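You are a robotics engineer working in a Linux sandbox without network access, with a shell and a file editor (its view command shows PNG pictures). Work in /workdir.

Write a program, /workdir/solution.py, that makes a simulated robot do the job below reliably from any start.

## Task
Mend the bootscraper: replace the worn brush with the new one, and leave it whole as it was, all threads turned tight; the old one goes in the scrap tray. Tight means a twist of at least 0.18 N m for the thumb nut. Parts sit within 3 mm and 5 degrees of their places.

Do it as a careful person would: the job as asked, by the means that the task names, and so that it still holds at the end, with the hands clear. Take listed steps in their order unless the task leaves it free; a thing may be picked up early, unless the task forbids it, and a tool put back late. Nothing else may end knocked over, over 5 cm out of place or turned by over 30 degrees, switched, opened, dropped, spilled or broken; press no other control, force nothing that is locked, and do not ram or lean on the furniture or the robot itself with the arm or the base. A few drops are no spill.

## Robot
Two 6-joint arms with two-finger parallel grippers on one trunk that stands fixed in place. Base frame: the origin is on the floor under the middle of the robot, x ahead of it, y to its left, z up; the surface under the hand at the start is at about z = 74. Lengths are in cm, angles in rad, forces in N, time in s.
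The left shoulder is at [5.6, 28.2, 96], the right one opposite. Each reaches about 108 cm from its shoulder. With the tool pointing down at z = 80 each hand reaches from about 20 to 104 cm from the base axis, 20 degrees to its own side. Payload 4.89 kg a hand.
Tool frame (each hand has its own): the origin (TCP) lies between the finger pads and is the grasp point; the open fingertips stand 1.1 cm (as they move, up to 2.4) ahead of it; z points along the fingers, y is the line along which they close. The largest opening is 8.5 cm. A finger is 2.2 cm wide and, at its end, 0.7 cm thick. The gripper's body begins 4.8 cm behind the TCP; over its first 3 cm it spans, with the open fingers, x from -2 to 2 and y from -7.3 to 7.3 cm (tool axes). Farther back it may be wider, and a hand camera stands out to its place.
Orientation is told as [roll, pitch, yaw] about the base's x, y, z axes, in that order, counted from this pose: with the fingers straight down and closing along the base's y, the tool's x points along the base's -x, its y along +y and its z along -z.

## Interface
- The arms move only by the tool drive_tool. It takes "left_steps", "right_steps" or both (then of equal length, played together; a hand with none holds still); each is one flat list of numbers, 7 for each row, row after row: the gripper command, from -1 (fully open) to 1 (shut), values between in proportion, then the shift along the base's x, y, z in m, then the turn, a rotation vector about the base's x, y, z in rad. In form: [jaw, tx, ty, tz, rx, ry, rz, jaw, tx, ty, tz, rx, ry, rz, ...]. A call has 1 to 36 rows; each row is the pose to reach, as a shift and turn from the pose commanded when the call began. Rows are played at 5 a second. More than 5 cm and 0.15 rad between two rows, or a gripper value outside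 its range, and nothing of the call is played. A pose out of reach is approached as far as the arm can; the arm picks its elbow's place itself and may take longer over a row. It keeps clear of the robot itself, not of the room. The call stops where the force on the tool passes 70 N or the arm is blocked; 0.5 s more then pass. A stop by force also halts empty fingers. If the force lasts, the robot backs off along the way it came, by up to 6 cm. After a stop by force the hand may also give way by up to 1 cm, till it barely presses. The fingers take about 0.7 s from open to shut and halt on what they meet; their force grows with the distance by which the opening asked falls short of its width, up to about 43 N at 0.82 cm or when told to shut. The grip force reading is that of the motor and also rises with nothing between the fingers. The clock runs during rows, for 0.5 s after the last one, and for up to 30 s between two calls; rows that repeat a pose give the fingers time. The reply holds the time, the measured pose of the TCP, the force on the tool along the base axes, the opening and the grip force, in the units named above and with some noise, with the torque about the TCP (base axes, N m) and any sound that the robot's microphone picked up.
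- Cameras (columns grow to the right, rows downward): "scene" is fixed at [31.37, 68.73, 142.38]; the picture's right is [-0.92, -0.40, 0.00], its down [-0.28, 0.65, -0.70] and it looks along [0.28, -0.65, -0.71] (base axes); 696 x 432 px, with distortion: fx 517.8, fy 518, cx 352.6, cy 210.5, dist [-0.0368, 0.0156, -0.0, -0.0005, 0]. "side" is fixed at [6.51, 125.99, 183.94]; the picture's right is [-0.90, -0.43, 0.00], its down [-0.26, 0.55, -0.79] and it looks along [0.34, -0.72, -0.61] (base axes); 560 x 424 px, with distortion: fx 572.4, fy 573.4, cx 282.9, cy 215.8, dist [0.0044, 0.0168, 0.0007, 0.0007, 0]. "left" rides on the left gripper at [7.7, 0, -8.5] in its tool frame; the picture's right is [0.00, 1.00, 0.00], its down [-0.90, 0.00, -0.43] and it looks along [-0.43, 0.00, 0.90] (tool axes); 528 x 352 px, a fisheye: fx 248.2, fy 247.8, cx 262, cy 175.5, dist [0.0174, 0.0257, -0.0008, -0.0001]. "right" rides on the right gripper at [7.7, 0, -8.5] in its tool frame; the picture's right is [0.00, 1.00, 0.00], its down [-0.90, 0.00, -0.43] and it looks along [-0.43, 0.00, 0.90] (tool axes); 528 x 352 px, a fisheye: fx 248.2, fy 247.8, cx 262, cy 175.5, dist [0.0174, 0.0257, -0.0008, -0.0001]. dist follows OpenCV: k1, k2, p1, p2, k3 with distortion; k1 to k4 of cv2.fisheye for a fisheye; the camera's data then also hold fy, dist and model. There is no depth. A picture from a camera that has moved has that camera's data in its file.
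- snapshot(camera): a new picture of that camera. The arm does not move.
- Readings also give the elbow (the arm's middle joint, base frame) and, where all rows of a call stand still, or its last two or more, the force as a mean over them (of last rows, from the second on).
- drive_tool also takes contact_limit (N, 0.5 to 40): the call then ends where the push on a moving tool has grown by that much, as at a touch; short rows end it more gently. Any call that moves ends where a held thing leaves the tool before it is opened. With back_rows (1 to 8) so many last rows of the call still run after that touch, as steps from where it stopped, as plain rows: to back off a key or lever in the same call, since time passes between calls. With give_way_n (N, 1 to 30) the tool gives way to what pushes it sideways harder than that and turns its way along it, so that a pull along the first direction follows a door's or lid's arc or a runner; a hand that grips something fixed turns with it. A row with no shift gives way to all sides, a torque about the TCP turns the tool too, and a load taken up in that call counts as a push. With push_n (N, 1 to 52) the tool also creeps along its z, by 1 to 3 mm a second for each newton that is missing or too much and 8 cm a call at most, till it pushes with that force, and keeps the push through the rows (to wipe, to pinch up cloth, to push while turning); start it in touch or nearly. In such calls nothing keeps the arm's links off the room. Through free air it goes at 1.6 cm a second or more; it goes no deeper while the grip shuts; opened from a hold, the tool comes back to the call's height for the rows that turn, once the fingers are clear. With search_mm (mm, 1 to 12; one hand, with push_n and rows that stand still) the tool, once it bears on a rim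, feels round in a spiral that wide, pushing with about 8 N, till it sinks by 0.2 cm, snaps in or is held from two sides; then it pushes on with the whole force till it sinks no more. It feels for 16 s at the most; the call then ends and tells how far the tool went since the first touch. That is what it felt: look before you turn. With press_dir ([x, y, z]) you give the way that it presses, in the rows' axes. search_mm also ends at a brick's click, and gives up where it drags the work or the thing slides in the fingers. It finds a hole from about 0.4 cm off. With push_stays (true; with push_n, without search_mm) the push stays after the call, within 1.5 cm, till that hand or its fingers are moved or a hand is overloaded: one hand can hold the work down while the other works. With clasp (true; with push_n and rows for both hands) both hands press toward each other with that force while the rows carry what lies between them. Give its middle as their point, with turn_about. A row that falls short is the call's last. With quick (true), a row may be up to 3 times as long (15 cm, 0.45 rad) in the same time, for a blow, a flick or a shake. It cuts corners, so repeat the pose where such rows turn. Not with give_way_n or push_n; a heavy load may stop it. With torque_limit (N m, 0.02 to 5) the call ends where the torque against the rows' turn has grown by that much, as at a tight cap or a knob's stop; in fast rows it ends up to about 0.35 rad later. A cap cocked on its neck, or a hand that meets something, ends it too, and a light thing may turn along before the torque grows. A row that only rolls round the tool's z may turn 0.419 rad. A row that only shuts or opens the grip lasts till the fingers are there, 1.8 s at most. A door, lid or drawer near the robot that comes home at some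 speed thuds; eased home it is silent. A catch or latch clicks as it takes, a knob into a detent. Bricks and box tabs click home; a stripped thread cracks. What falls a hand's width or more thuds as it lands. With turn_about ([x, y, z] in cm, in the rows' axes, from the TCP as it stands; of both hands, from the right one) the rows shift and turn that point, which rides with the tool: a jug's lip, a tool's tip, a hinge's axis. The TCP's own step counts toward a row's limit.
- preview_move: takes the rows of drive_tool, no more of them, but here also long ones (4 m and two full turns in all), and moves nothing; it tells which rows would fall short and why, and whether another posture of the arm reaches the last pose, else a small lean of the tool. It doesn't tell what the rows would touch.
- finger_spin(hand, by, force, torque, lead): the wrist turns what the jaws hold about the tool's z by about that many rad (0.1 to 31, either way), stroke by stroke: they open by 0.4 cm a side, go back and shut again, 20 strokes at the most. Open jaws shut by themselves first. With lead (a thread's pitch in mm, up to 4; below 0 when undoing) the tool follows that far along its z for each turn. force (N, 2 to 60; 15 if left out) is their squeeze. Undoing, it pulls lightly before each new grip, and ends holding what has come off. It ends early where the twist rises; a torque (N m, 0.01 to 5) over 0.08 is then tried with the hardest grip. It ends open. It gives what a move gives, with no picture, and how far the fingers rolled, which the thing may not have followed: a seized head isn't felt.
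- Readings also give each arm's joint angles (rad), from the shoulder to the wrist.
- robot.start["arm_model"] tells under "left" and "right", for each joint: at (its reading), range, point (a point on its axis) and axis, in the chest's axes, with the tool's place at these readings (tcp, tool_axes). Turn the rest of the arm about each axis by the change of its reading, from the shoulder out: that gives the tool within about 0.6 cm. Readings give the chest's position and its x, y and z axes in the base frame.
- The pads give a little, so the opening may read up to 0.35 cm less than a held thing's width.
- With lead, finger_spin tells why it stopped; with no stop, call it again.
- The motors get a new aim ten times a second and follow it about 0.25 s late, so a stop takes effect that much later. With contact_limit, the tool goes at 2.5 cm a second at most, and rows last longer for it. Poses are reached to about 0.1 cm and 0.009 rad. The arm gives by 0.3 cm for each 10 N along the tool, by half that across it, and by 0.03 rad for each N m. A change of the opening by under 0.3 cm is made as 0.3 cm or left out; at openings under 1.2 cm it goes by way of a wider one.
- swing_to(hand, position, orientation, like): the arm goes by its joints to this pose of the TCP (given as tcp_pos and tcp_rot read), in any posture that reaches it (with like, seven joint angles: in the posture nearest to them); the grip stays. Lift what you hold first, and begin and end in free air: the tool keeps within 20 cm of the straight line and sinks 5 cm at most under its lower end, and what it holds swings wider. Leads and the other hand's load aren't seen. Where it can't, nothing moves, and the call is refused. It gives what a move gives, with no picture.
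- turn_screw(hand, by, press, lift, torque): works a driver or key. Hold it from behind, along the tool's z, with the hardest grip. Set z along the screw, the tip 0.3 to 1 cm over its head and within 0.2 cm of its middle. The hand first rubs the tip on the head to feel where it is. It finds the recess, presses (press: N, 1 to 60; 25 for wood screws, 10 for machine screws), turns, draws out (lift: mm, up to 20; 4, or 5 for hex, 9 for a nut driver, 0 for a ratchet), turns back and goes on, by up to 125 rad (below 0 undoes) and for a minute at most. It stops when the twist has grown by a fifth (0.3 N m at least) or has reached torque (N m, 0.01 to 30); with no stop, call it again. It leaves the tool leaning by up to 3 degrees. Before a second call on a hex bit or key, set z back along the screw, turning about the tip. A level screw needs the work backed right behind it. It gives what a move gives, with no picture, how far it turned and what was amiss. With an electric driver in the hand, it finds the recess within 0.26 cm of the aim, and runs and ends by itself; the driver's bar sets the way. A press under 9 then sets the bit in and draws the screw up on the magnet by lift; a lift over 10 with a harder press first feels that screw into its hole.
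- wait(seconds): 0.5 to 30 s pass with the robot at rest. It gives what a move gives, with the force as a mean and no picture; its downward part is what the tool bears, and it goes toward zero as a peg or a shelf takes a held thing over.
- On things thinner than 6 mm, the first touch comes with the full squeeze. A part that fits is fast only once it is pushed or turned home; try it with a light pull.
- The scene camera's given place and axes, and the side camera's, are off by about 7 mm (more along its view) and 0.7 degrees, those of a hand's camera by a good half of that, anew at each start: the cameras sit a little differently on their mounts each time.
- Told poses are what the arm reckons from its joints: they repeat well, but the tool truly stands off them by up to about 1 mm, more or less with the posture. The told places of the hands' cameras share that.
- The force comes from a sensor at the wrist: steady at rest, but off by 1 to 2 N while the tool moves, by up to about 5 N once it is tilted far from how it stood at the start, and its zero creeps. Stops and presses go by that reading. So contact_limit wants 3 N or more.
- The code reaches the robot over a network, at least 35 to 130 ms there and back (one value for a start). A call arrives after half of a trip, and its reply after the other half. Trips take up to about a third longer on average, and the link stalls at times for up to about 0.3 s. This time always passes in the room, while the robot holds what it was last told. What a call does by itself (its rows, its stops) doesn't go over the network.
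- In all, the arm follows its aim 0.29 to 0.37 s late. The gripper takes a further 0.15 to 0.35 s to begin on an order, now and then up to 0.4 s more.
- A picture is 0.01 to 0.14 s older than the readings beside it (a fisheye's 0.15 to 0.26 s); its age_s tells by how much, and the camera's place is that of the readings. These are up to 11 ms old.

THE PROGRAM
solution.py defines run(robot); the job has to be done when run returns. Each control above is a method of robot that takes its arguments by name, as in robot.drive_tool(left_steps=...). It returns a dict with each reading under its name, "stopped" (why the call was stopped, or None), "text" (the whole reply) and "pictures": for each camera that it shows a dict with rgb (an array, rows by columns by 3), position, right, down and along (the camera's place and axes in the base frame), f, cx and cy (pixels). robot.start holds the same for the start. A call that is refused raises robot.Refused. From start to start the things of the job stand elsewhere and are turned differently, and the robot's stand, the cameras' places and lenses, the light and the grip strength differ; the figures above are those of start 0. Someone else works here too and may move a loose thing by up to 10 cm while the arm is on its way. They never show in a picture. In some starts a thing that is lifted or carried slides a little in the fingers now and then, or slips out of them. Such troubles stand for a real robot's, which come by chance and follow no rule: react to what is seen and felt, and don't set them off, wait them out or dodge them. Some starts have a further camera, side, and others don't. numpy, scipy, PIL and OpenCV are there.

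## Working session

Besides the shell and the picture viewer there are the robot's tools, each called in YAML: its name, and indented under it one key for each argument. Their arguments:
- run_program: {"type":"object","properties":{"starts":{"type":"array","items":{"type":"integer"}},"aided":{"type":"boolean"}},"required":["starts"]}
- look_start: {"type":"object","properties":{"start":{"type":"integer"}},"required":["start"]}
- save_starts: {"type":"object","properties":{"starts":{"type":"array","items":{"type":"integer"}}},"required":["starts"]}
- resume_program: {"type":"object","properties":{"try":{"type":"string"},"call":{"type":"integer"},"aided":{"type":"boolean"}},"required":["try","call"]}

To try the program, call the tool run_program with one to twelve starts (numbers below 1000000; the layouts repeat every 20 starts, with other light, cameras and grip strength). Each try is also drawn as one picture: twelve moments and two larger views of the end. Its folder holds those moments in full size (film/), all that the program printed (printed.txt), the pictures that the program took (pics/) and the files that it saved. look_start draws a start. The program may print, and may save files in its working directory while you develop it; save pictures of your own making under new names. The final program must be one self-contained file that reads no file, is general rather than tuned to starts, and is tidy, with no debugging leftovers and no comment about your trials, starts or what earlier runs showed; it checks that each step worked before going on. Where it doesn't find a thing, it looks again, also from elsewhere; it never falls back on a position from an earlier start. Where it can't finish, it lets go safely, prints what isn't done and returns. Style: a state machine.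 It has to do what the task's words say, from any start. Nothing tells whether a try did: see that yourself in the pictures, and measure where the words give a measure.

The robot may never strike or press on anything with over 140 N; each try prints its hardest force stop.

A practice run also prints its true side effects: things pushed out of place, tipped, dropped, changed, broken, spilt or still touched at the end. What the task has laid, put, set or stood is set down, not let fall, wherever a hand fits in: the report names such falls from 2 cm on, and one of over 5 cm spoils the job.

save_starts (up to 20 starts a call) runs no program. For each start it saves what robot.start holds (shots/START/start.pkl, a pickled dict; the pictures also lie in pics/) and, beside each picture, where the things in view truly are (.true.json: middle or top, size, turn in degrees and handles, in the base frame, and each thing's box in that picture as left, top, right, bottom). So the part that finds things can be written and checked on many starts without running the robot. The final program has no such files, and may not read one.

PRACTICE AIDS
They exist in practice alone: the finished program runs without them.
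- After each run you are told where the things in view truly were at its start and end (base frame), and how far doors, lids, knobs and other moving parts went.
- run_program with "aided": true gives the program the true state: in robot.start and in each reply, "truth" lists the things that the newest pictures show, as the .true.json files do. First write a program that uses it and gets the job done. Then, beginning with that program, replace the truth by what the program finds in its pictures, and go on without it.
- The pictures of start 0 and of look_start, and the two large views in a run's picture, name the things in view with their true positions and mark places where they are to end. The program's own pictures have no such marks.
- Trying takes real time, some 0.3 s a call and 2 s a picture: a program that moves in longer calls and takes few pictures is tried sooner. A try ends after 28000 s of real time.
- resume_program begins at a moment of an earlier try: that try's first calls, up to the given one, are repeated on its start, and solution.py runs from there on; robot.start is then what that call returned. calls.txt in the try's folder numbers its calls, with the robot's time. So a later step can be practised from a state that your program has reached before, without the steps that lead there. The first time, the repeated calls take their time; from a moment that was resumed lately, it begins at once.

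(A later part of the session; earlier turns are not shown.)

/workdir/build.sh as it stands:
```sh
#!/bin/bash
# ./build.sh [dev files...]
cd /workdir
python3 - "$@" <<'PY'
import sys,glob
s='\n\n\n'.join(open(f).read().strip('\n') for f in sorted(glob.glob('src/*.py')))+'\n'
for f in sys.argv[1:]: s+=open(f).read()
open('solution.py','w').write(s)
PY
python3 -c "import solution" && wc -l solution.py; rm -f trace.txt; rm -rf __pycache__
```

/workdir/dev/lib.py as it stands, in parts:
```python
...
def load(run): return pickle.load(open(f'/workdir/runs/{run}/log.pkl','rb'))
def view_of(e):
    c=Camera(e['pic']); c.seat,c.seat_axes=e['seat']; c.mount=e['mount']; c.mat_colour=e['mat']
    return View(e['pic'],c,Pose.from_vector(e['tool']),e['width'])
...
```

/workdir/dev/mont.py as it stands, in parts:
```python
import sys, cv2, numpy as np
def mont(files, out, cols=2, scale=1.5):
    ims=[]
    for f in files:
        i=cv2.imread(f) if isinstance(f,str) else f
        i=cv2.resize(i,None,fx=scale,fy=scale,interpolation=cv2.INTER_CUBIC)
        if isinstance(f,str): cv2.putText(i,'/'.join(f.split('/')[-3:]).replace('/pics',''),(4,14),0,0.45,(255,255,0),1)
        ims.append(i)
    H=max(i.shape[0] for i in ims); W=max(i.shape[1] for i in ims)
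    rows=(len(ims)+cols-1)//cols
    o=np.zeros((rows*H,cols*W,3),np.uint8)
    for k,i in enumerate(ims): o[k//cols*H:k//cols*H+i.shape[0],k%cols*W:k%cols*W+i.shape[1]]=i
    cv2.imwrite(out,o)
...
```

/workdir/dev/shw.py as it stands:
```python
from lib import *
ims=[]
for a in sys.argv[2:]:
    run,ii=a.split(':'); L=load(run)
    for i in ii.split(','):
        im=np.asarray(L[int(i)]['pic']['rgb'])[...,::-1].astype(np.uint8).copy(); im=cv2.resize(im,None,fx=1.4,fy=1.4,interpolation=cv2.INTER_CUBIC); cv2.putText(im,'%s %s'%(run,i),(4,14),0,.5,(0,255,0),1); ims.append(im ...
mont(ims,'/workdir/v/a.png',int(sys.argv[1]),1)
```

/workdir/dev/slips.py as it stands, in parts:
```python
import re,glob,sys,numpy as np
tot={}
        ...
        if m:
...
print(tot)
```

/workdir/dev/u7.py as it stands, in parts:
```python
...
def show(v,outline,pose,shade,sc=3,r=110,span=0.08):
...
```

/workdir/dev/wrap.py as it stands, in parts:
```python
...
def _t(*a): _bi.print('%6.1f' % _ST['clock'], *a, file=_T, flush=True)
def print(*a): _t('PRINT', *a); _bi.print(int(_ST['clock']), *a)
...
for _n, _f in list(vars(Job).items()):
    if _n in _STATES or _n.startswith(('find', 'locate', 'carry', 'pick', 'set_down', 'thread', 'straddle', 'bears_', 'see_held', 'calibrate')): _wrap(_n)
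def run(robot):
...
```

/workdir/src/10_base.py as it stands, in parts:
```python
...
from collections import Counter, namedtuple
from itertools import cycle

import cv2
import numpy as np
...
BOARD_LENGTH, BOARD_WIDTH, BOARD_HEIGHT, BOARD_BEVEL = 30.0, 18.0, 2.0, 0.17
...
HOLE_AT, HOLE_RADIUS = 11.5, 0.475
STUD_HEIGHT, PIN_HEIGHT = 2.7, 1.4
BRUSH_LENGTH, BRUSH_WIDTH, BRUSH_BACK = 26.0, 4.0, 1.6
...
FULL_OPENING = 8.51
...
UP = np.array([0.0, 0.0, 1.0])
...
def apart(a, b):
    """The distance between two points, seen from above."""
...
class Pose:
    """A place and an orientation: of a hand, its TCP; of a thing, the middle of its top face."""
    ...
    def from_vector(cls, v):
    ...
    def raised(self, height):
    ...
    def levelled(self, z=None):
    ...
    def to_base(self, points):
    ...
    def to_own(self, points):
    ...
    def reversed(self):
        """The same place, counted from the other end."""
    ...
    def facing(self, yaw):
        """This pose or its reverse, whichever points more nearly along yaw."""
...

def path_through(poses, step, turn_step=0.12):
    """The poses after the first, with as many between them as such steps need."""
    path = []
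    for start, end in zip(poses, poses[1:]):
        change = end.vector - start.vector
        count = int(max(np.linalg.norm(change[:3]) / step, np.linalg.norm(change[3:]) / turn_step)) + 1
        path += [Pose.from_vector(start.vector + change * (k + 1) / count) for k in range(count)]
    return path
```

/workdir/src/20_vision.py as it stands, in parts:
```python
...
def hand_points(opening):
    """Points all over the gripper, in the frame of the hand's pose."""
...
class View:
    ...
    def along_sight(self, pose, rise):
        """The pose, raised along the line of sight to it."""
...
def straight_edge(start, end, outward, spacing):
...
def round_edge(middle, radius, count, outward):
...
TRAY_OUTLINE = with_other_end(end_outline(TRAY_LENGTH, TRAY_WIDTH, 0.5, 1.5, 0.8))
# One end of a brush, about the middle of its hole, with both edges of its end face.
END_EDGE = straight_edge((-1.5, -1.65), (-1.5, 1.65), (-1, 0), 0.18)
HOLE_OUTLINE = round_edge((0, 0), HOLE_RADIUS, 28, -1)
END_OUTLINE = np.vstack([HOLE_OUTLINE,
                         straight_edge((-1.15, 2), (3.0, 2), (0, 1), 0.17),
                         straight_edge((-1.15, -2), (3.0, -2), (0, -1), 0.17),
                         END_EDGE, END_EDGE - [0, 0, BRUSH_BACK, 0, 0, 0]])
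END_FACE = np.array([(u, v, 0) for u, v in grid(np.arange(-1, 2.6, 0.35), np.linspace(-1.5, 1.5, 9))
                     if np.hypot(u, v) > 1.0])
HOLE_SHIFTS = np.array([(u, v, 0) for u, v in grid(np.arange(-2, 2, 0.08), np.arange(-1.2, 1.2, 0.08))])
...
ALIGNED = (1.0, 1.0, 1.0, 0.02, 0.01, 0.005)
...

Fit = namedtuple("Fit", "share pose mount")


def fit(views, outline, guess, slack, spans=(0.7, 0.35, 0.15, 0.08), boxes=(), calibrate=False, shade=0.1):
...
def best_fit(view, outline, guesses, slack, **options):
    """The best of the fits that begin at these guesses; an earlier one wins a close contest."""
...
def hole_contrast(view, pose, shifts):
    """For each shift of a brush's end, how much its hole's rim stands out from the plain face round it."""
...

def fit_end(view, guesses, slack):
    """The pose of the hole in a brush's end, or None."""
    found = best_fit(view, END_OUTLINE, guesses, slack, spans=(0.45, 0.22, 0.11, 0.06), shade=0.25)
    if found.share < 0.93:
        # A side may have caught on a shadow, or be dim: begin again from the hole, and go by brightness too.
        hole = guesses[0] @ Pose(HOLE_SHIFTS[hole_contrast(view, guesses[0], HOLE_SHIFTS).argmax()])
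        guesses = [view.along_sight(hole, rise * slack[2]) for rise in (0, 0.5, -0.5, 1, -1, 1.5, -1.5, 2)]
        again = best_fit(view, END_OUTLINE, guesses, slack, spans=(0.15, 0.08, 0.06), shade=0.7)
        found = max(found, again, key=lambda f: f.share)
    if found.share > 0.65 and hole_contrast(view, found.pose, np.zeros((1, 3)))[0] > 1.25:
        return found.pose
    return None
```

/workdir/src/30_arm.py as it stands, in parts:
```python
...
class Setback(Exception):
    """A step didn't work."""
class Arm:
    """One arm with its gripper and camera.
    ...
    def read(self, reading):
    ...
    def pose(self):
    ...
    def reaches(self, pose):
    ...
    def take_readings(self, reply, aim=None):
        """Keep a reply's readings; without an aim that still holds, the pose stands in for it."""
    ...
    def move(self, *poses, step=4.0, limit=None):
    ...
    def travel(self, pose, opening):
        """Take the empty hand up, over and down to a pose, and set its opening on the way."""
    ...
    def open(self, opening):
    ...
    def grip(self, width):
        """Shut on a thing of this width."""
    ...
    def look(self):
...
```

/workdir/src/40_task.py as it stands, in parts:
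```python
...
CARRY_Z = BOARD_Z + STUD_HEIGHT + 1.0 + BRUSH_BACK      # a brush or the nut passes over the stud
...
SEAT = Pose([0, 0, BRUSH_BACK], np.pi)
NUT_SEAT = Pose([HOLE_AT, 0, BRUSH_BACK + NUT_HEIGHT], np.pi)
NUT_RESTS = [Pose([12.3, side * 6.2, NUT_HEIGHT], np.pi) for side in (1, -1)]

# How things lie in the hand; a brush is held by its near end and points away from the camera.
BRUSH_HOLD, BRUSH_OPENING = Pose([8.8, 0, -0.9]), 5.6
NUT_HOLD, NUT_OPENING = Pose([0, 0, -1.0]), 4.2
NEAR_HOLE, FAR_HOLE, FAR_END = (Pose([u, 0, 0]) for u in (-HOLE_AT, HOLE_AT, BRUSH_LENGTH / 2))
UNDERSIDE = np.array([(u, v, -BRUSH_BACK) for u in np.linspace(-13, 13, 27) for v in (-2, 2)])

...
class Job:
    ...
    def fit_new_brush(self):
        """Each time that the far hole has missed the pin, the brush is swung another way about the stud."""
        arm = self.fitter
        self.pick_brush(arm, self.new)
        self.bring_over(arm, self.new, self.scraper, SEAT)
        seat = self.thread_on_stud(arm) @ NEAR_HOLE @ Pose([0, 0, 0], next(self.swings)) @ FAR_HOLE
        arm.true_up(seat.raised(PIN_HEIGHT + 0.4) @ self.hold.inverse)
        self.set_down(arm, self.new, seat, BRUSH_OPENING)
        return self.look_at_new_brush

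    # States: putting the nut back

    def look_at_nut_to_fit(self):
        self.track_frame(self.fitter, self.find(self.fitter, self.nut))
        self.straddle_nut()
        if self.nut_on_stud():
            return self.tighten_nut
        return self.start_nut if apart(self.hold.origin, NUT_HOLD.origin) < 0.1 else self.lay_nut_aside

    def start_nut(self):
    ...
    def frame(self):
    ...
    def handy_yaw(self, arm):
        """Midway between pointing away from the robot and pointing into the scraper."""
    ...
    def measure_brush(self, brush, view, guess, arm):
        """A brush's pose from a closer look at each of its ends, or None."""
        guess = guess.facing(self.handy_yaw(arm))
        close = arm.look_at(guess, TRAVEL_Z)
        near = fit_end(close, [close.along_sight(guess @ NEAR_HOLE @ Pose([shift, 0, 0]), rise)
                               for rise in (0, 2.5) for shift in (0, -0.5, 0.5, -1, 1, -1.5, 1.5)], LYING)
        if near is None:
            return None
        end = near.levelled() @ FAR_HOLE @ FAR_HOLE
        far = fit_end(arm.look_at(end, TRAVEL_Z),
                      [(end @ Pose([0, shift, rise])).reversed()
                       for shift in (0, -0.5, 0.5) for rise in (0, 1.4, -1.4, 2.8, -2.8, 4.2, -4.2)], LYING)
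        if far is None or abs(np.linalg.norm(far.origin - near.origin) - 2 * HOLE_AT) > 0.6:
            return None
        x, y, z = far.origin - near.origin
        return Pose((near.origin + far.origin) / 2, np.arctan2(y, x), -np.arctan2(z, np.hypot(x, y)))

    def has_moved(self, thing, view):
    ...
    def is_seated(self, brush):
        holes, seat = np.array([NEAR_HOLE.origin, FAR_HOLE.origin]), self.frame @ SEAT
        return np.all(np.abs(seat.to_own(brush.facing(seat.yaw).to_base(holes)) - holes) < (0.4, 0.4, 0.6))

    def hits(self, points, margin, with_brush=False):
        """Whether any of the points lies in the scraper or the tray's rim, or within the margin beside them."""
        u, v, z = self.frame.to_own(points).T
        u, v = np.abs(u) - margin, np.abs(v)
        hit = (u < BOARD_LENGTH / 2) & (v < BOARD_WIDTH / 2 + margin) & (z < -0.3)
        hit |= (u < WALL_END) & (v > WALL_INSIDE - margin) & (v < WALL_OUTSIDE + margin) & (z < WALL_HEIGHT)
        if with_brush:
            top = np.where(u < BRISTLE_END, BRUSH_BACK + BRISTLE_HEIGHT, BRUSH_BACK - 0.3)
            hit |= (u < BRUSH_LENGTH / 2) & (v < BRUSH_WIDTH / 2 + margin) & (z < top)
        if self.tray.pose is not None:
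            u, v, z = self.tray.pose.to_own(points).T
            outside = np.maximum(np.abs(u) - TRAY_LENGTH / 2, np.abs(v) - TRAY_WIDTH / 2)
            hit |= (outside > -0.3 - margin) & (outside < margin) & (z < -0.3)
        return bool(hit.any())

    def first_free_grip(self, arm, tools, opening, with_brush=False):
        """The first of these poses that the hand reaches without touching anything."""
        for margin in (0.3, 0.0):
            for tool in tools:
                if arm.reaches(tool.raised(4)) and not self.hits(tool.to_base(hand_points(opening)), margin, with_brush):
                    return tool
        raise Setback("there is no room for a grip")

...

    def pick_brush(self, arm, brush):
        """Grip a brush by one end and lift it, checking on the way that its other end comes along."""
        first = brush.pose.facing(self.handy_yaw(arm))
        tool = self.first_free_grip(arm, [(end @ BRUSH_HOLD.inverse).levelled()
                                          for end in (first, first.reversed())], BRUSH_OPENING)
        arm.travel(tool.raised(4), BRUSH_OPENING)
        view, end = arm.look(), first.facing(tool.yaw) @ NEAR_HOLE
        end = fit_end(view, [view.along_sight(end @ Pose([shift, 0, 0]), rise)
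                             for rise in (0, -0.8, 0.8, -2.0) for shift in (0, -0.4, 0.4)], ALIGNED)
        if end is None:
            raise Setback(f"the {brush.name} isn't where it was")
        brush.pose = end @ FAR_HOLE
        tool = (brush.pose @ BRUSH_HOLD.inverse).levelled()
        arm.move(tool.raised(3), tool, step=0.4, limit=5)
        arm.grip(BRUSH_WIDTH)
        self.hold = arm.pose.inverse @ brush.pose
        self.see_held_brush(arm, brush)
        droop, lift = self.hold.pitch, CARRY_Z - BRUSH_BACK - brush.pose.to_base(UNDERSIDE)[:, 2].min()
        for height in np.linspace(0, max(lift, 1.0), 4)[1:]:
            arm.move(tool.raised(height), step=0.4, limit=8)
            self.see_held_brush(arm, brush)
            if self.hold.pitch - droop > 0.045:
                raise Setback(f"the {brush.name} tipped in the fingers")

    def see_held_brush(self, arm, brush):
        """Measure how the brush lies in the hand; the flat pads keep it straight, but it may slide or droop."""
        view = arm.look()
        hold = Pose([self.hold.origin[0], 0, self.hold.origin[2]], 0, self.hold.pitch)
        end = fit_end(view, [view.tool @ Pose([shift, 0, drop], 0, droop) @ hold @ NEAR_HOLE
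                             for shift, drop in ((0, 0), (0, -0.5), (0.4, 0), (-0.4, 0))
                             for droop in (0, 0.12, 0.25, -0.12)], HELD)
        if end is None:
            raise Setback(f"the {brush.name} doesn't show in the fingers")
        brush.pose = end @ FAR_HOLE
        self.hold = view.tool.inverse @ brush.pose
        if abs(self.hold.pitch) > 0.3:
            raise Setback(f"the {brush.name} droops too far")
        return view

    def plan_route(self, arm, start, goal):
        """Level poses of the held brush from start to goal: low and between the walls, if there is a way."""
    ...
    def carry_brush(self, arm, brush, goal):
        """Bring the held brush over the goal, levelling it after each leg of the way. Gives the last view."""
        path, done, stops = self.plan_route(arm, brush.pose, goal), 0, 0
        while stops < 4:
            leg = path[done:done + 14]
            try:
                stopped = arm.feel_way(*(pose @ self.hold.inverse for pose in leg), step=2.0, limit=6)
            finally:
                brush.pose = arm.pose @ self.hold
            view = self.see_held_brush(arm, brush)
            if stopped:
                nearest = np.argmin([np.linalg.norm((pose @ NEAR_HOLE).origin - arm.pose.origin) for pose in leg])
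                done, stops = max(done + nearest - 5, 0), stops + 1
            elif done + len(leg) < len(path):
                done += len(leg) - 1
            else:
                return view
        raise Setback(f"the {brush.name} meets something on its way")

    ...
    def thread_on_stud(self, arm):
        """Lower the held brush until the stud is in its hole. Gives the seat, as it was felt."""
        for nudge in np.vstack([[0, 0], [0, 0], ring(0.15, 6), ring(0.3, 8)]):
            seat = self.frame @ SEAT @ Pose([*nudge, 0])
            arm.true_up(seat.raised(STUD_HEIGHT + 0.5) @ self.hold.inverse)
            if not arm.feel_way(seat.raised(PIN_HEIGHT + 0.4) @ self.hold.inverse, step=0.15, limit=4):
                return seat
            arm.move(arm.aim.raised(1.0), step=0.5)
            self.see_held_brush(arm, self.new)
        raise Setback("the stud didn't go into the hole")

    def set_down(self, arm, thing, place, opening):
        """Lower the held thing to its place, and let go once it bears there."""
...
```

View /workdir/v/a.png

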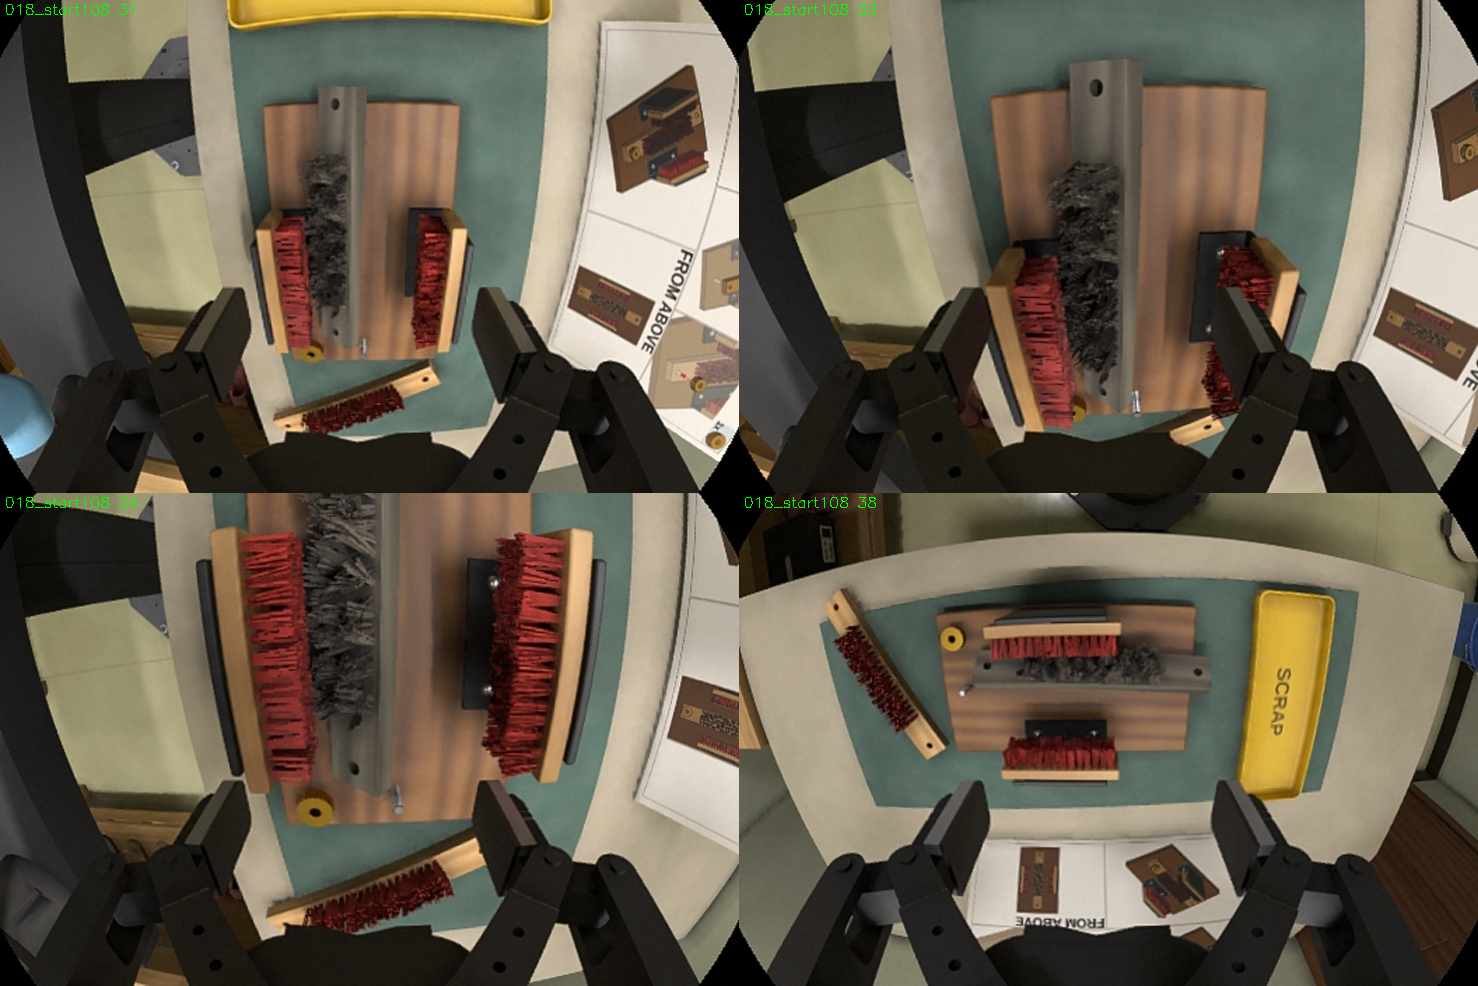

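```bash
cd /workdir/dev && cat > w2.py <<'E'
from lib import *
import lib
from u7 import show
SIDES = np.vstack([straight_edge((-1.15, 2), (3.0, 2), (0, 1), 0.17), straight_edge((-1.15, -2), (3.0, -2), (0, -1), 0.17)])
OUT=np.vstack([END_OUTLINE,SIDES-[0,0,BRUSH_BACK,0,0,0]])
def tryroll(v,g,roll,slack):
    start=g@Pose([0,0,0],roll=roll)
    hole=start@Pose(HOLE_SHIFTS[hole_contrast(v,start,HOLE_SHIFTS).argmax()])
    gs=[v.along_sight(hole,r*slack[2]) for r in (0,.5,-.5,1,-1,1.5,-1.5,2)]
    return best_fit(v,OUT,gs,slack,spans=(.15,.08,.06),shade=.7)
if __name__=='__main__':
  ims=[]
  for run,ii in (('018_start108',(33,34,37,40)),('017_start48',(31,32)),('017_start47',(34,35)),('018_start100',(22,23))):
    L=load(run)
    for i in ii:
        e=L[i]; v=view_of(e)
        fs=[f for f in e.get('fits',[]) if f[0]=='END_OUTLINE']
        if not fs: continue
        g=Pose.from_vector(fs[0][3][0]); res=[]
        for roll in (0,.3,-.3,.6,-.6,.85,-.85):
            r=tryroll(v,g,roll,(1,1,2,.1,.02,.05)); res.append(r)
        b=max(res,key=lambda r:r.share)
        print(run,i,'old %.2f'%fs[0][1],' '.join('%.2f(%d)'%(r.share,np.degrees(r.pose.roll)) for r in res),b.pose,hole_contrast(v,b.pose,np.zeros((1,3))))
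        ims.append(show(v,OUT,b.pose,.7,sc=3,r=75))
  mont(ims[:8],'/workdir/v/a.png',4,1)
E
python3 w2.py
```

```text
018_start108 33 old 0.76 0.74(4) 0.86(30) 0.70(-27) 0.95(43) 0.66(-32) 0.94(44) 0.64(-41) [48.72 -0.05 78.62 | 43.2 0.1 -92.63] [7.32]
018_start108 34 old 0.58 0.65(-2) 0.65(13) 0.81(-35) 0.57(39) 0.98(-39) 0.63(48) 0.96(-39) [47.74 -23.31 78.68 | -39.2 -0.0 87.63] [5.38]
018_start108 37 old 0.72 0.73(0) 0.93(32) 0.67(-31) 0.99(37) 0.67(-33) 0.95(37) 0.66(-40) [48.75 -0.03 78.73 | 37.3 -0.4 -92.21] [8.47]
018_start108 40 old 0.76 0.79(3) 0.93(37) 0.67(-25) 0.88(37) 0.61(-34) 0.88(40) 0.64(-41) [48.75 -0.01 78.77 | 37.3 -0.1 -92.17] [8.2]
017_start48 31 old 0.77 0.58(0) 0.52(35) 0.56(-26) 0.58(32) 0.90(-47) 0.65(50) 0.95(-53) [51.81 6.05 78.82 | -53.5 -0.8 -84.80] [5.41]
017_start47 34 old 0.88 0.95(3) 0.91(9) 0.82(-20) 0.74(23) 0.82(-33) 0.61(54) 0.61(-54) [43.58 25.30 79.38 | 3.3 1.3 -38.33] [7.45]
017_start47 35 old 0.92 1.00(-6) 0.89(5) 1.00(-7) 0.60(38) 0.91(-12) 0.61(45) 0.58(-45) [61.59 10.91 76.11 | -6.8 -2.3 141.06] [7.61]
018_start100 22 old 0.96 0.96(0) 0.70(11) 0.86(-9) 0.69(32) 0.69(-29) 0.60(43) 0.60(-43) [61.86 16.63 78.16 | -0.5 -0.5 -98.27] [4.12]
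018_start100 23 old 0.96 0.96(0) 0.96(1) 0.86(-7) 0.47(23) 0.48(-28) 0.46(37) 0.48(-52) [61.91 16.68 78.22 | 0.9 -0.5 -97.84] [4.46]
```

View /workdir/v/a.png

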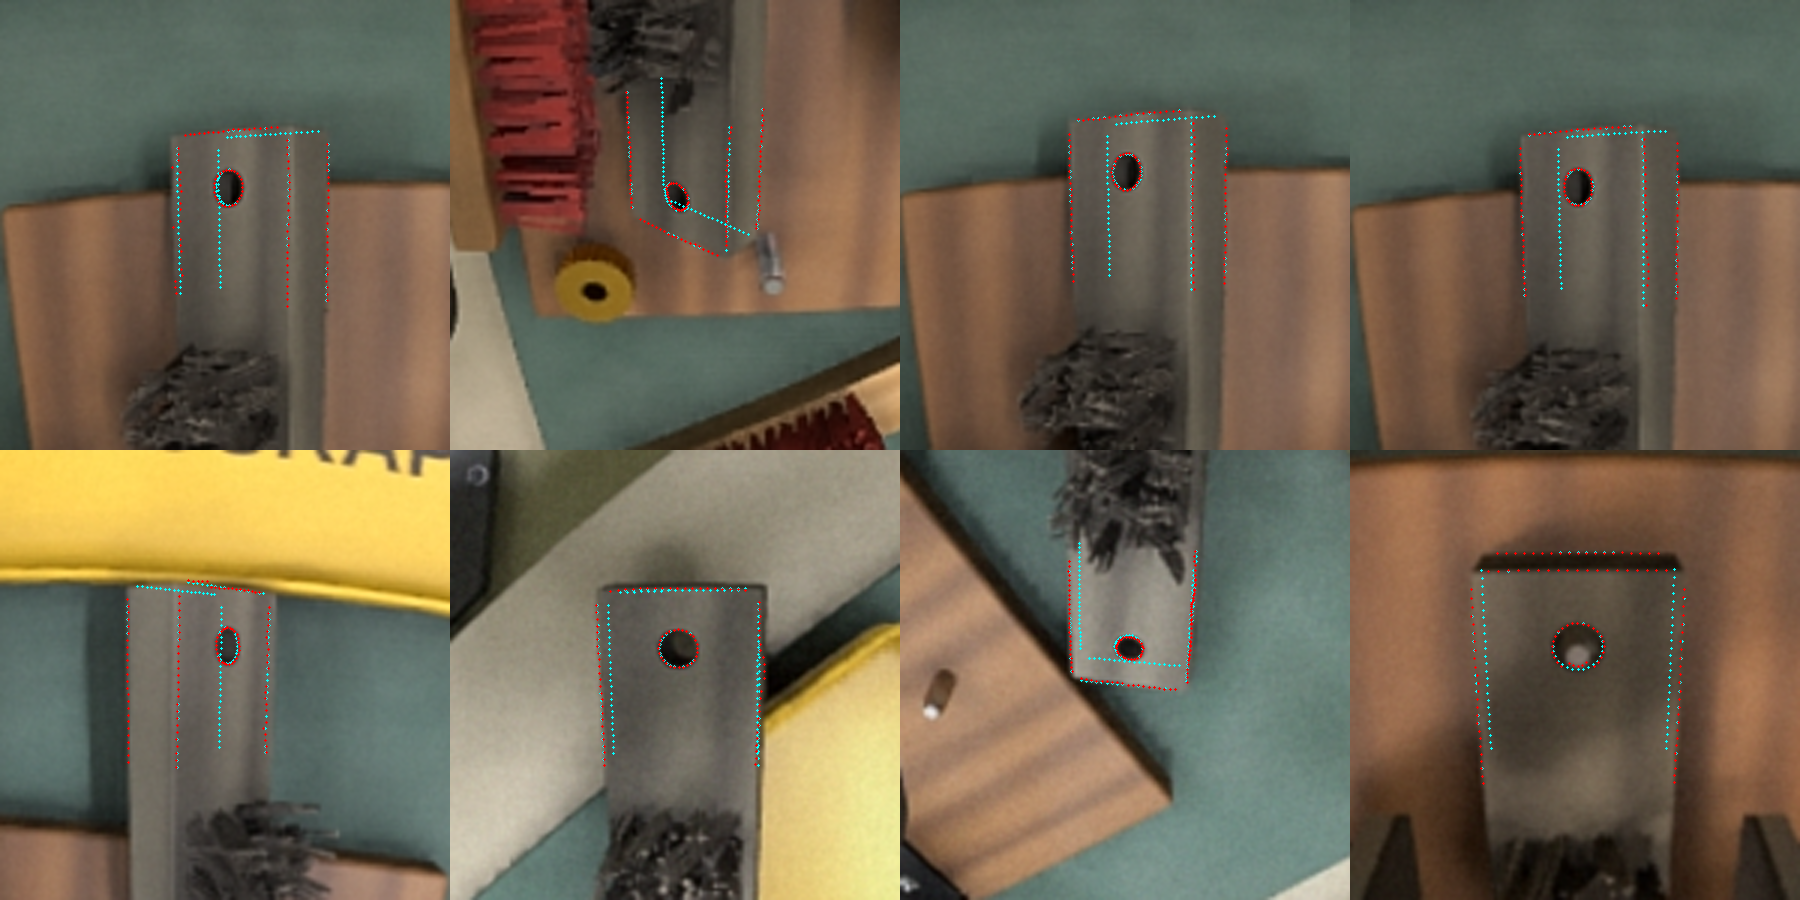

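```bash
cd /workdir && cp -r src dev/src_v2 && python3 - <<'E'
def edit(p,pairs):
    s=open(p).read()
    for a,b in pairs:
        assert s.count(a)==1,(s.count(a),a)
        s=s.replace(a,b)
    open(p,'w').write(s)
edit('src/10_base.py',[('''def path_through(''','''def leaning(roll):
    """A brush that is rolled about its length, seen from a flat one with the same middle line and lowest point."""
    rolled = Pose([0, 0, 0], roll=roll)
    sag = np.abs(rolled.axes[2]) @ [0, BRUSH_WIDTH / 2, BRUSH_BACK / 2]
    return Pose((sag - BRUSH_BACK) * UP, roll=roll) @ Pose(BRUSH_BACK / 2 * UP)


def unrolled(brush):
    return brush @ leaning(brush.roll).inverse


def path_through(''')])
edit('src/20_vision.py',[('''# One end of a brush, about the middle of its hole, with both edges of its end face.
END_EDGE = straight_edge((-1.5, -1.65), (-1.5, 1.65), (-1, 0), 0.18)
HOLE_OUTLINE = round_edge((0, 0), HOLE_RADIUS, 28, -1)
END_OUTLINE = np.vstack([HOLE_OUTLINE,
                         straight_edge((-1.15, 2), (3.0, 2), (0, 1), 0.17),
                         straight_edge((-1.15, -2), (3.0, -2), (0, -1), 0.17),
                         END_EDGE, END_EDGE - [0, 0, BRUSH_BACK, 0, 0, 0]])
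''','''# One end of a brush, about the middle of its hole, with the upper and the lower edges of its back.
END_EDGES = np.vstack([straight_edge((-1.5, -1.65), (-1.5, 1.65), (-1, 0), 0.18),
                       straight_edge((-1.15, 2), (3.0, 2), (0, 1), 0.17),
                       straight_edge((-1.15, -2), (3.0, -2), (0, -1), 0.17)])
HOLE_OUTLINE = round_edge((0, 0), HOLE_RADIUS, 28, -1)
END_OUTLINE = np.vstack([HOLE_OUTLINE, END_EDGES, END_EDGES - [0, 0, BRUSH_BACK, 0, 0, 0]])
'''),
('''def fit_end(view, guesses, slack):
    """The pose of the hole in a brush's end, or None."""
    found = best_fit(view, END_OUTLINE, guesses, slack, spans=(0.45, 0.22, 0.11, 0.06), shade=0.25)
    if found.share < 0.93:
        # A side may have caught on a shadow, or be dim: begin again from the hole, and go by brightness too.
        hole = guesses[0] @ Pose(HOLE_SHIFTS[hole_contrast(view, guesses[0], HOLE_SHIFTS).argmax()])
        guesses = [view.along_sight(hole, rise * slack[2]) for rise in (0, 0.5, -0.5, 1, -1, 1.5, -1.5, 2)]
        again = best_fit(view, END_OUTLINE, guesses, slack, spans=(0.15, 0.08, 0.06), shade=0.7)
        found = max(found, again, key=lambda f: f.share)
''','''def fit_from_hole(view, guess, slack):
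    """Fit a brush's end beginning from its hole, which no shadow resembles; dim edges count by their brightness."""
    hole = guess @ Pose(HOLE_SHIFTS[hole_contrast(view, guess, HOLE_SHIFTS).argmax()])
    guesses = [view.along_sight(hole, rise * slack[2]) for rise in (0, 0.5, -0.5, 1, -1, 1.5, -1.5, 2)]
    return best_fit(view, END_OUTLINE, guesses, slack, spans=(0.15, 0.08, 0.06), shade=0.7)


def fit_end(view, guesses, slack):
    """The pose of the hole in a brush's end, or None. The guesses are flat, but a fallen brush may be rolled."""
    found = best_fit(view, END_OUTLINE, guesses, slack, spans=(0.45, 0.22, 0.11, 0.06), shade=0.25)
    if found.share < 0.93:
        found = max(found, fit_from_hole(view, guesses[0], slack), key=SHARE)
    if found.share < 0.85:
        free_roll = (*slack[:3], 0.1, *slack[4:])
        rolled = max((fit_from_hole(view, guesses[0] @ leaning(roll), free_roll)
                      for roll in (0.25, -0.25, 0.55, -0.55, 0.85, -0.85)), key=SHARE)
        if rolled.share > found.share + 0.08:
            found = rolled
'''),
('''Fit = namedtuple("Fit", "share pose mount")
''','''Fit = namedtuple("Fit", "share pose mount")
SHARE = attrgetter("share")
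''')])
edit('src/10_base.py',[('from itertools import cycle\n','from itertools import cycle\nfrom operator import attrgetter\n')])
E
cd dev && cat > bench4.py <<'E'
from lib import *
import lib
from multiprocessing import Pool
allc=pickle.load(open('/workdir/dev/cases.pkl','rb'))
cases=[c for c in allc if c['tilt']<60 and np.hypot(*Pose.from_vector(c['true']).to_own(c['guesses'][0][:3])[:2])<3 and (c['share']<.95 or c['tilt']>2)]
def one(c):
    v=view_of(c['e']); t=time.time(); got=[]
    bf=lib.best_fit
    def spy(*a,**k):
        r=bf(*a,**k); got.append(r); return r
    lib.best_fit=spy
    p=lib.fit_end(v,[Pose.from_vector(g) for g in c['guesses']],c['slack'])
    lib.best_fit=bf
    r=[g for g in got if g.pose is p][0] if p else max(got,key=lambda r:r.share); q=r.pose
    return [p is not None,r.share,len(got),*Pose.from_vector(c['true']).to_own(q.origin),np.degrees(q.roll),max([g.share for g in got[:2]]),max([g.share for g in got[2:]]+[0]),time.time()-t]
if __name__=='__main__':
    with Pool(2) as P: R=np.array(P.map(one,cases,4),float)
    print(len(R),'tmax',R[:,-1].max())
    for c,r in zip(cases,R):
        if not r[0] or r[2]>2 or np.hypot(r[3],r[4])>.45 or abs(r[5])>.7 or abs(r[6])>3: print(c['run'],c['i'],c['name'][:4],c['slack'][2],c['tilt'],r[:-1])
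E
python3 mkcases.py >/dev/null; time python3 bench4.py
```

```text
272 tmax 4.151699542999268
013_start5 46 new  0.5 0 [ 1.    0.83  8.    0.08 -0.02 -0.15  0.13  0.83  0.86]
015_start13 30 worn 0.5 0 [ 1.    0.73  8.    0.08  0.07  0.03 -0.14  0.73  0.76]
015_start13 36 worn 0.5 0 [ 1.    0.81  8.   -0.05 -0.08 -0.02  0.01  0.81  0.8 ]
015_start15 56 new  0.5 0 [ 1.    0.85  8.    0.05  0.   -0.08  0.09  0.85  0.88]
016_start13 30 worn 0.5 1 [ 1.    0.82  8.    0.07 -0.01 -0.14 -0.22  0.82  0.81]
016_start13 43 new  0.5 0 [ 1.    0.85  8.    0.07  0.05  0.04 -0.09  0.85  0.88]
016_start13 44 new  0.5 0 [ 1.    0.82  8.    0.07  0.04 -0.08 -0.04  0.82  0.86]
016_start13 45 new  0.5 0 [ 1.    0.83  8.    0.04 -0.01 -0.06  0.01  0.83  0.85]
016_start21 48 new  0.5 0 [ 1.    0.83  8.    0.02 -0.08  0.12  0.29  0.83  0.89]
016_start22 46 new  0.5 0 [ 1.    0.86  8.    0.06 -0.02 -0.14 -1.93  0.78  0.86]
016_start23 45 new  0.5 0 [ 1.    0.81  8.    0.06  0.05 -0.11  0.11  0.81  0.82]
016_start24 46 new  0.5 0 [ 1.    0.83  8.    0.03 -0.03 -0.03 -0.22  0.83  0.83]
017_start41 53 new  0.5 0 [ 1.    0.8   8.    0.03  0.12  0.03 -0.11  0.8   0.8 ]
017_start41 54 new  0.5 0 [ 1.    0.85  8.    0.05  0.07 -0.02 -0.1   0.85  0.86]
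017_start43 29 worn 1.0 0 [ 1.    0.68  8.    0.27 -0.16 -0.11 -0.19  0.68  0.69]
017_start44 52 new  0.5 0 [ 1.    0.85  8.    0.09  0.06  0.03 -0.01  0.85  0.85]
017_start45 21 worn 2.0 0 [ 1.    0.84  8.   -0.2  -0.07 -0.23  0.06  0.84  0.88]
017_start45 30 worn 2.0 5 [ 1.    0.92  2.   -0.56 -0.07 -0.66 -1.36  0.92  0.  ]
017_start47 34 worn 2.0 13 [ 1.    0.94  2.    0.19  0.19 -1.58  0.21  0.94  0.  ]
017_start47 36 worn 1.0 13 [ 1.    0.88  2.    0.18  0.22 -1.19  1.5   0.88  0.  ]
017_start47 37 worn 0.5 13 [ 1.    0.95  8.    0.1   0.02 -1.04 10.55  0.65  0.95]
017_start47 41 worn 2.0 13 [ 1.    0.91  2.    0.18  0.06 -1.5   0.28  0.91  0.  ]
017_start47 43 worn 1.0 13 [ 1.    0.86  2.    0.18  0.07 -1.14  1.68  0.86  0.  ]
017_start47 44 worn 0.5 13 [ 1.    0.95  8.    0.06  0.11 -1.01 10.11  0.61  0.95]
017_start47 47 worn 2.0 13 [1.   0.97 2.   0.43 0.09 3.5  0.3  0.97 0.  ]
017_start47 49 worn 2.0 13 [1.   0.9  2.   0.49 0.15 3.76 0.25 0.9  0.  ]
017_start47 57 worn 1.0 13 [ 1.    0.91  2.    0.14  0.14 -1.17  1.68  0.91  0.  ]
017_start47 58 worn 0.5 13 [ 1.    0.95  8.    0.06 -0.07 -1.03 10.62  0.68  0.95]
017_start47 59 worn 0.5 11 [ 1.    0.99  8.    0.12  0.01 -0.72  9.16  0.61  0.99]
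017_start47 65 worn 0.5 13 [ 1.    0.96  8.    0.11  0.09 -1.06 11.02  0.58  0.96]
017_start47 68 worn 2.0 13 [ 1.    0.95  2.    0.26  0.11 -1.63  0.2   0.95  0.  ]
017_start47 70 worn 1.0 13 [ 1.    0.96  8.    0.16  0.1  -1.14 10.23  0.79  0.96]
017_start47 72 worn 0.5 11 [ 1.    1.    8.    0.06  0.03 -0.6   8.29  0.69  1.  ]
017_start47 80 worn 0.5 11 [ 1.    1.    8.    0.08  0.22 -0.7   8.85  0.68  1.  ]
017_start47 81 worn 0.5 11 [ 1.    1.    8.    0.09  0.1  -0.67  8.78  0.74  1.  ]
017_start47 82 worn 0.5 8 [ 1.    0.99  8.    0.18  0.02 -1.44  8.44  0.71  0.99]
017_start47 83 worn 0.5 8 [ 1.    1.    8.    0.11  0.19 -1.4   7.95  0.64  1.  ]
017_start48 31 worn 2.0 49 [  1.     0.91   8.     3.5   -0.16   8.71 -47.61   0.77   0.91]
real	2m19.055s
user	4m29.355s
sys	0m2.590s
```

```bash
cd /workdir && cat > dev/ed.py <<'E'
def edit(p,pairs):
    s=open(p).read()
    for a,b in pairs:
        assert s.count(a)==1,(s.count(a),a)
        s=s.replace(a,b)
    open(p,'w').write(s)
E
python3 - <<'E'
import sys; sys.path.insert(0,'dev')
from ed import edit
s=open('src/40_task.py').read()
old_pick=s[s.index('    def pick_brush'):s.index('    def see_held_brush')]
edit('src/40_task.py',[
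('''NUT_RESTS =''','''BRUSH_REST = Pose([23.0, 0, BRUSH_BACK - BOARD_HEIGHT], np.pi / 2)
NUT_RESTS ='''),
('''BRUSH_HOLD, BRUSH_OPENING = Pose([8.8, 0, -0.9]), 5.6
''','''BRUSH_HOLDS, BRUSH_OPENING = [Pose([u, 0, -0.9]) for u in (8.8, 10.3, 11.8)], 5.6
'''),
('''UNDERSIDE = ''','''HOLES = np.array([NEAR_HOLE.origin, FAR_HOLE.origin])
UNDERSIDE = '''),
('''        self.pick_brush(arm, self.new)
''','''        self.pick_brush(arm, self.new)
        if abs(self.new.pose.roll) > 0.08:
            return self.lay_new_brush_flat
'''),
('''    # States: putting the nut back
''','''    def lay_new_brush_flat(self):
        """A brush that is held askew goes onto the mat, turned back far enough to settle there."""
        arm = self.fitter
        rest = (self.frame @ BRUSH_REST).facing(self.handy_yaw(arm))
        self.carry_brush(arm, self.new, rest)
        self.set_down(arm, self.new, rest @ Pose([0, 0, 0], roll=-self.new.pose.roll / 2), BRUSH_OPENING)
        return self.look_at_new_brush

    # States: putting the nut back
'''),
('''        end = near.levelled() @ FAR_HOLE @ FAR_HOLE
''','''        end = unrolled(near).levelled() @ FAR_HOLE @ FAR_HOLE
'''),
('''        return Pose((near.origin + far.origin) / 2, np.arctan2(y, x), -np.arctan2(z, np.hypot(x, y)))
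''','''        return Pose((near.origin + far.origin) / 2, np.arctan2(y, x), -np.arctan2(z, np.hypot(x, y)),
                    (near.roll - far.roll) / 2)
'''),
('''        holes, seat = np.array([NEAR_HOLE.origin, FAR_HOLE.origin]), self.frame @ SEAT
        return np.all(np.abs(seat.to_own(brush.facing(seat.yaw).to_base(holes)) - holes) < (0.4, 0.4, 0.6))
''','''        seat = self.frame @ SEAT
        return np.all(np.abs(seat.to_own(brush.facing(seat.yaw).to_base(HOLES)) - HOLES) < (0.4, 0.4, 0.6))

    def over_pegs(self, points, margin):
        """Which of the points lie over the stud or the pin."""
        u, v, _ = self.frame.to_own(points).T
        return np.hypot(np.abs(u) - HOLE_AT, v) < HOLE_RADIUS + margin
'''),
('''        u, v = np.abs(u) - margin, np.abs(v)
        hit = (u < BOARD_LENGTH / 2)''','''        hit = self.over_pegs(points, margin) & (z < np.where(u > 0, STUD_HEIGHT, PIN_HEIGHT))
        u, v = np.abs(u) - margin, np.abs(v)
        hit |= (u < BOARD_LENGTH / 2)'''),
('''        """The first of these poses that the hand reaches without touching anything."""
        for margin in (0.3, 0.0):
            for tool in tools:
                if arm.reaches(tool.raised(4)) and not self.hits(tool.to_base(hand_points(opening)), margin, with_brush):
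''','''        """The first of these poses at which the hand can come down and shut without touching anything."""
        hand = np.vstack([hand_points(opening), hand_points(opening - 1.5)])
        for margin in (0.3, 0.0):
            for tool in tools:
                if arm.reaches(tool.raised(4)) and not self.hits(tool.to_base(hand), margin, with_brush):
'''),
(old_pick,'''    def pick_brush(self, arm, brush):
        """Grip a brush by one end and lift it; off the pegs in stages, since its far end may catch there."""
        tool = self.straddle_brush(arm, brush)
        arm.grip(np.abs(brush.pose.axes[2]) @ [0, BRUSH_BACK, BRUSH_WIDTH])
        self.hold = arm.pose.inverse @ unrolled(brush.pose)
        lift = max(CARRY_Z - BRUSH_BACK - brush.pose.to_base(UNDERSIDE)[:, 2].min(), 1.0)
        droops = []
        for height in np.linspace(0, lift, 4) if self.over_pegs(brush.pose.to_base(HOLES), 0.1).any() else [lift]:
            arm.move(tool.raised(height), step=0.4, limit=8)
            self.see_held_brush(arm, brush)
            droops.append(self.hold.pitch)
            if droops[-1] - droops[0] > 0.045:
                raise Setback(f"the {brush.name} tipped in the fingers")

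    def straddle_brush(self, arm, brush):
        """Put the open fingers round one end of a brush. Gives the hand's pose."""
        flat = unrolled(brush.pose).facing(self.handy_yaw(arm))
        tools = [(way @ hold.inverse).levelled() for hold in BRUSH_HOLDS for way in (flat, flat.reversed())]
        tool = self.first_free_grip(arm, tools, BRUSH_OPENING)
        arm.travel(tool.raised(4), BRUSH_OPENING)
        view, flat = arm.look(), flat.facing(tool.yaw)
        end = fit_end(view, [view.along_sight(flat @ NEAR_HOLE @ Pose([shift, 0, 0]), rise)
                             for rise in (0, -0.8, 0.8, -2.0) for shift in (0, -0.4, 0.4)], ALIGNED)
        if end is None:
            raise Setback(f"the {brush.name} isn't where it was")
        brush.pose = end @ FAR_HOLE
        tool = (unrolled(brush.pose) @ flat.inverse @ tool).levelled()
        arm.move(tool.raised(3), tool, step=0.4, limit=5)
        return tool

'''),
('''        self.hold = view.tool.inverse @ brush.pose
''','''        self.hold = unrolled(view.tool.inverse @ brush.pose)
'''),
('''self.plan_route(arm, brush.pose, goal)''','''self.plan_route(arm, unrolled(brush.pose), goal)'''),
])
E
sed -i "s/'straddle', 'bears_'/'straddle', 'bears_'/" dev/wrap.py; ./build.sh dev/wrap.py; python3 dev/slips.py 13 | cut -c1-170 | tail -22
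```

```text
1347 solution.py
013_start11 scrap_worn_brush droop 3.9 path 29.3
013_start11 fit_new_brush OUT  path 10.2 lateral 4.2 up 5.7 t 19 row 6 of 15
013_start6 scrap_worn_brush droop 3.3 path 35.6
013_start9 fit_new_brush OUT  path 5.3 lateral 0.1 up 5.3 t 9 row 4 of 6
013_start9 start_nut OUT  path 3.4 lateral 0.0 up 3.4 t 2 row 8 of 9
015_start13 scrap_worn_brush droop 5.0 path 16.2
015_start15 scrap_worn_brush OUT  path 3.7 lateral 0.1 up 3.7 t 10 row 4 of 5
015_start15 scrap_worn_brush droop 5.1 path 34.8
015_start16 scrap_worn_brush OUT  path 1.5 lateral 0.1 up 1.5 t 4 row 5 of 5
016_start13 fit_new_brush OUT  path 7.1 lateral 1.5 up 5.7 t 16 row 6 of 15
016_start28 scrap_worn_brush droop 3.1 path 29.0
016_start30 fit_new_brush OUT  path 5.6 lateral 0.0 up 5.6 t 10 row 6 of 6
016_start35 fit_new_brush droop 2.8 path 23.0
016_start36 fit_new_brush OUT  path 1.9 lateral 0.0 up 1.8 t 4 row 6 of 6
016_start38 scrap_worn_brush droop 4.3 path 35.4
018_start102 fit_new_brush OUT  path 1.9 lateral 0.1 up 1.9 t 3 row 6 of 6
018_start103 scrap_worn_brush droop 2.9 path 3.7
018_start107 fit_new_brush droop 4.2 path 9.6
018_start108 scrap_worn_brush OUT  path 8.3 lateral 4.5 up 3.7 t 14 row 6 of 15
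018_start109 scrap_worn_brush droop 3.2 path 29.0
018_start110 fit_new_brush droop 2.6 path 14.9
{'lay_nut_aside': 38, 'scrap_worn_brush': 52, 'fit_new_brush': 41, 'start_nut': 36, 'check_nut': 42}
```

```bash
cd /workdir && cat > dev/inject2.py <<'E'


# ---- dev: drop each brush once, near the pegs
_INJ = {}
_drive0 = Arm.drive
def _drive1(s, poses, **o):
    if 'rng' not in _INJ:
        _INJ['rng'] = rng = np.random.default_rng(int(np.asarray(s.robot.start['pictures']['scene']['rgb']).sum()) + _SEED)
        _INJ['plan'] = {k: rng.uniform(*r) for k, r in _PLAN.items()}
        _t('PLAN', _INJ['plan'])
    st = _ST.get('state'); d = _INJ['plan'].get(st); job = _ST['job']
    if s.load is None or d is None or 'push_n' in o or 'torque_limit' in o: return _drive0(s, poses, **o)
    peg = job.frame.to_base([-11.5 if st == 'scrap_worn_brush' else 11.5, 0, 0])
    if 'nut' in st:
        near = [(apart((p @ job.hold).origin, peg) > d) == (st == 'lay_nut_aside') and (p @ job.hold).origin[2] > 81.5 for p in poses]
    else:
        near = [apart((p @ job.hold).origin, peg) < d for p in poses]
    if not any(near): return _drive0(s, poses, **o)
    del _INJ['plan'][st]
    _drive0(s, poses[:near.index(True) + 1], **o)
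    load, s.load, s.jaw = s.load, None, 1 - 2 * (s.load + 0.6) / FULL_OPENING
    _drive0(s, [s.aim] * 2); s.jaw = 1.0; _drive0(s, [s.aim] * 3)
    print('INJECTED', st, (job.frame.inverse @ s.pose @ job.hold))
    s.load = load
    return s.take_readings(s.readings, s.aim)
Arm.drive = _drive1
_SEED = 0
_PLAN = {'scrap_worn_brush': (1.0, 9.5), 'fit_new_brush': (1.5, 13)}
E
./build.sh dev/wrap.py dev/inject2.py
```

```text
1375 solution.py
```

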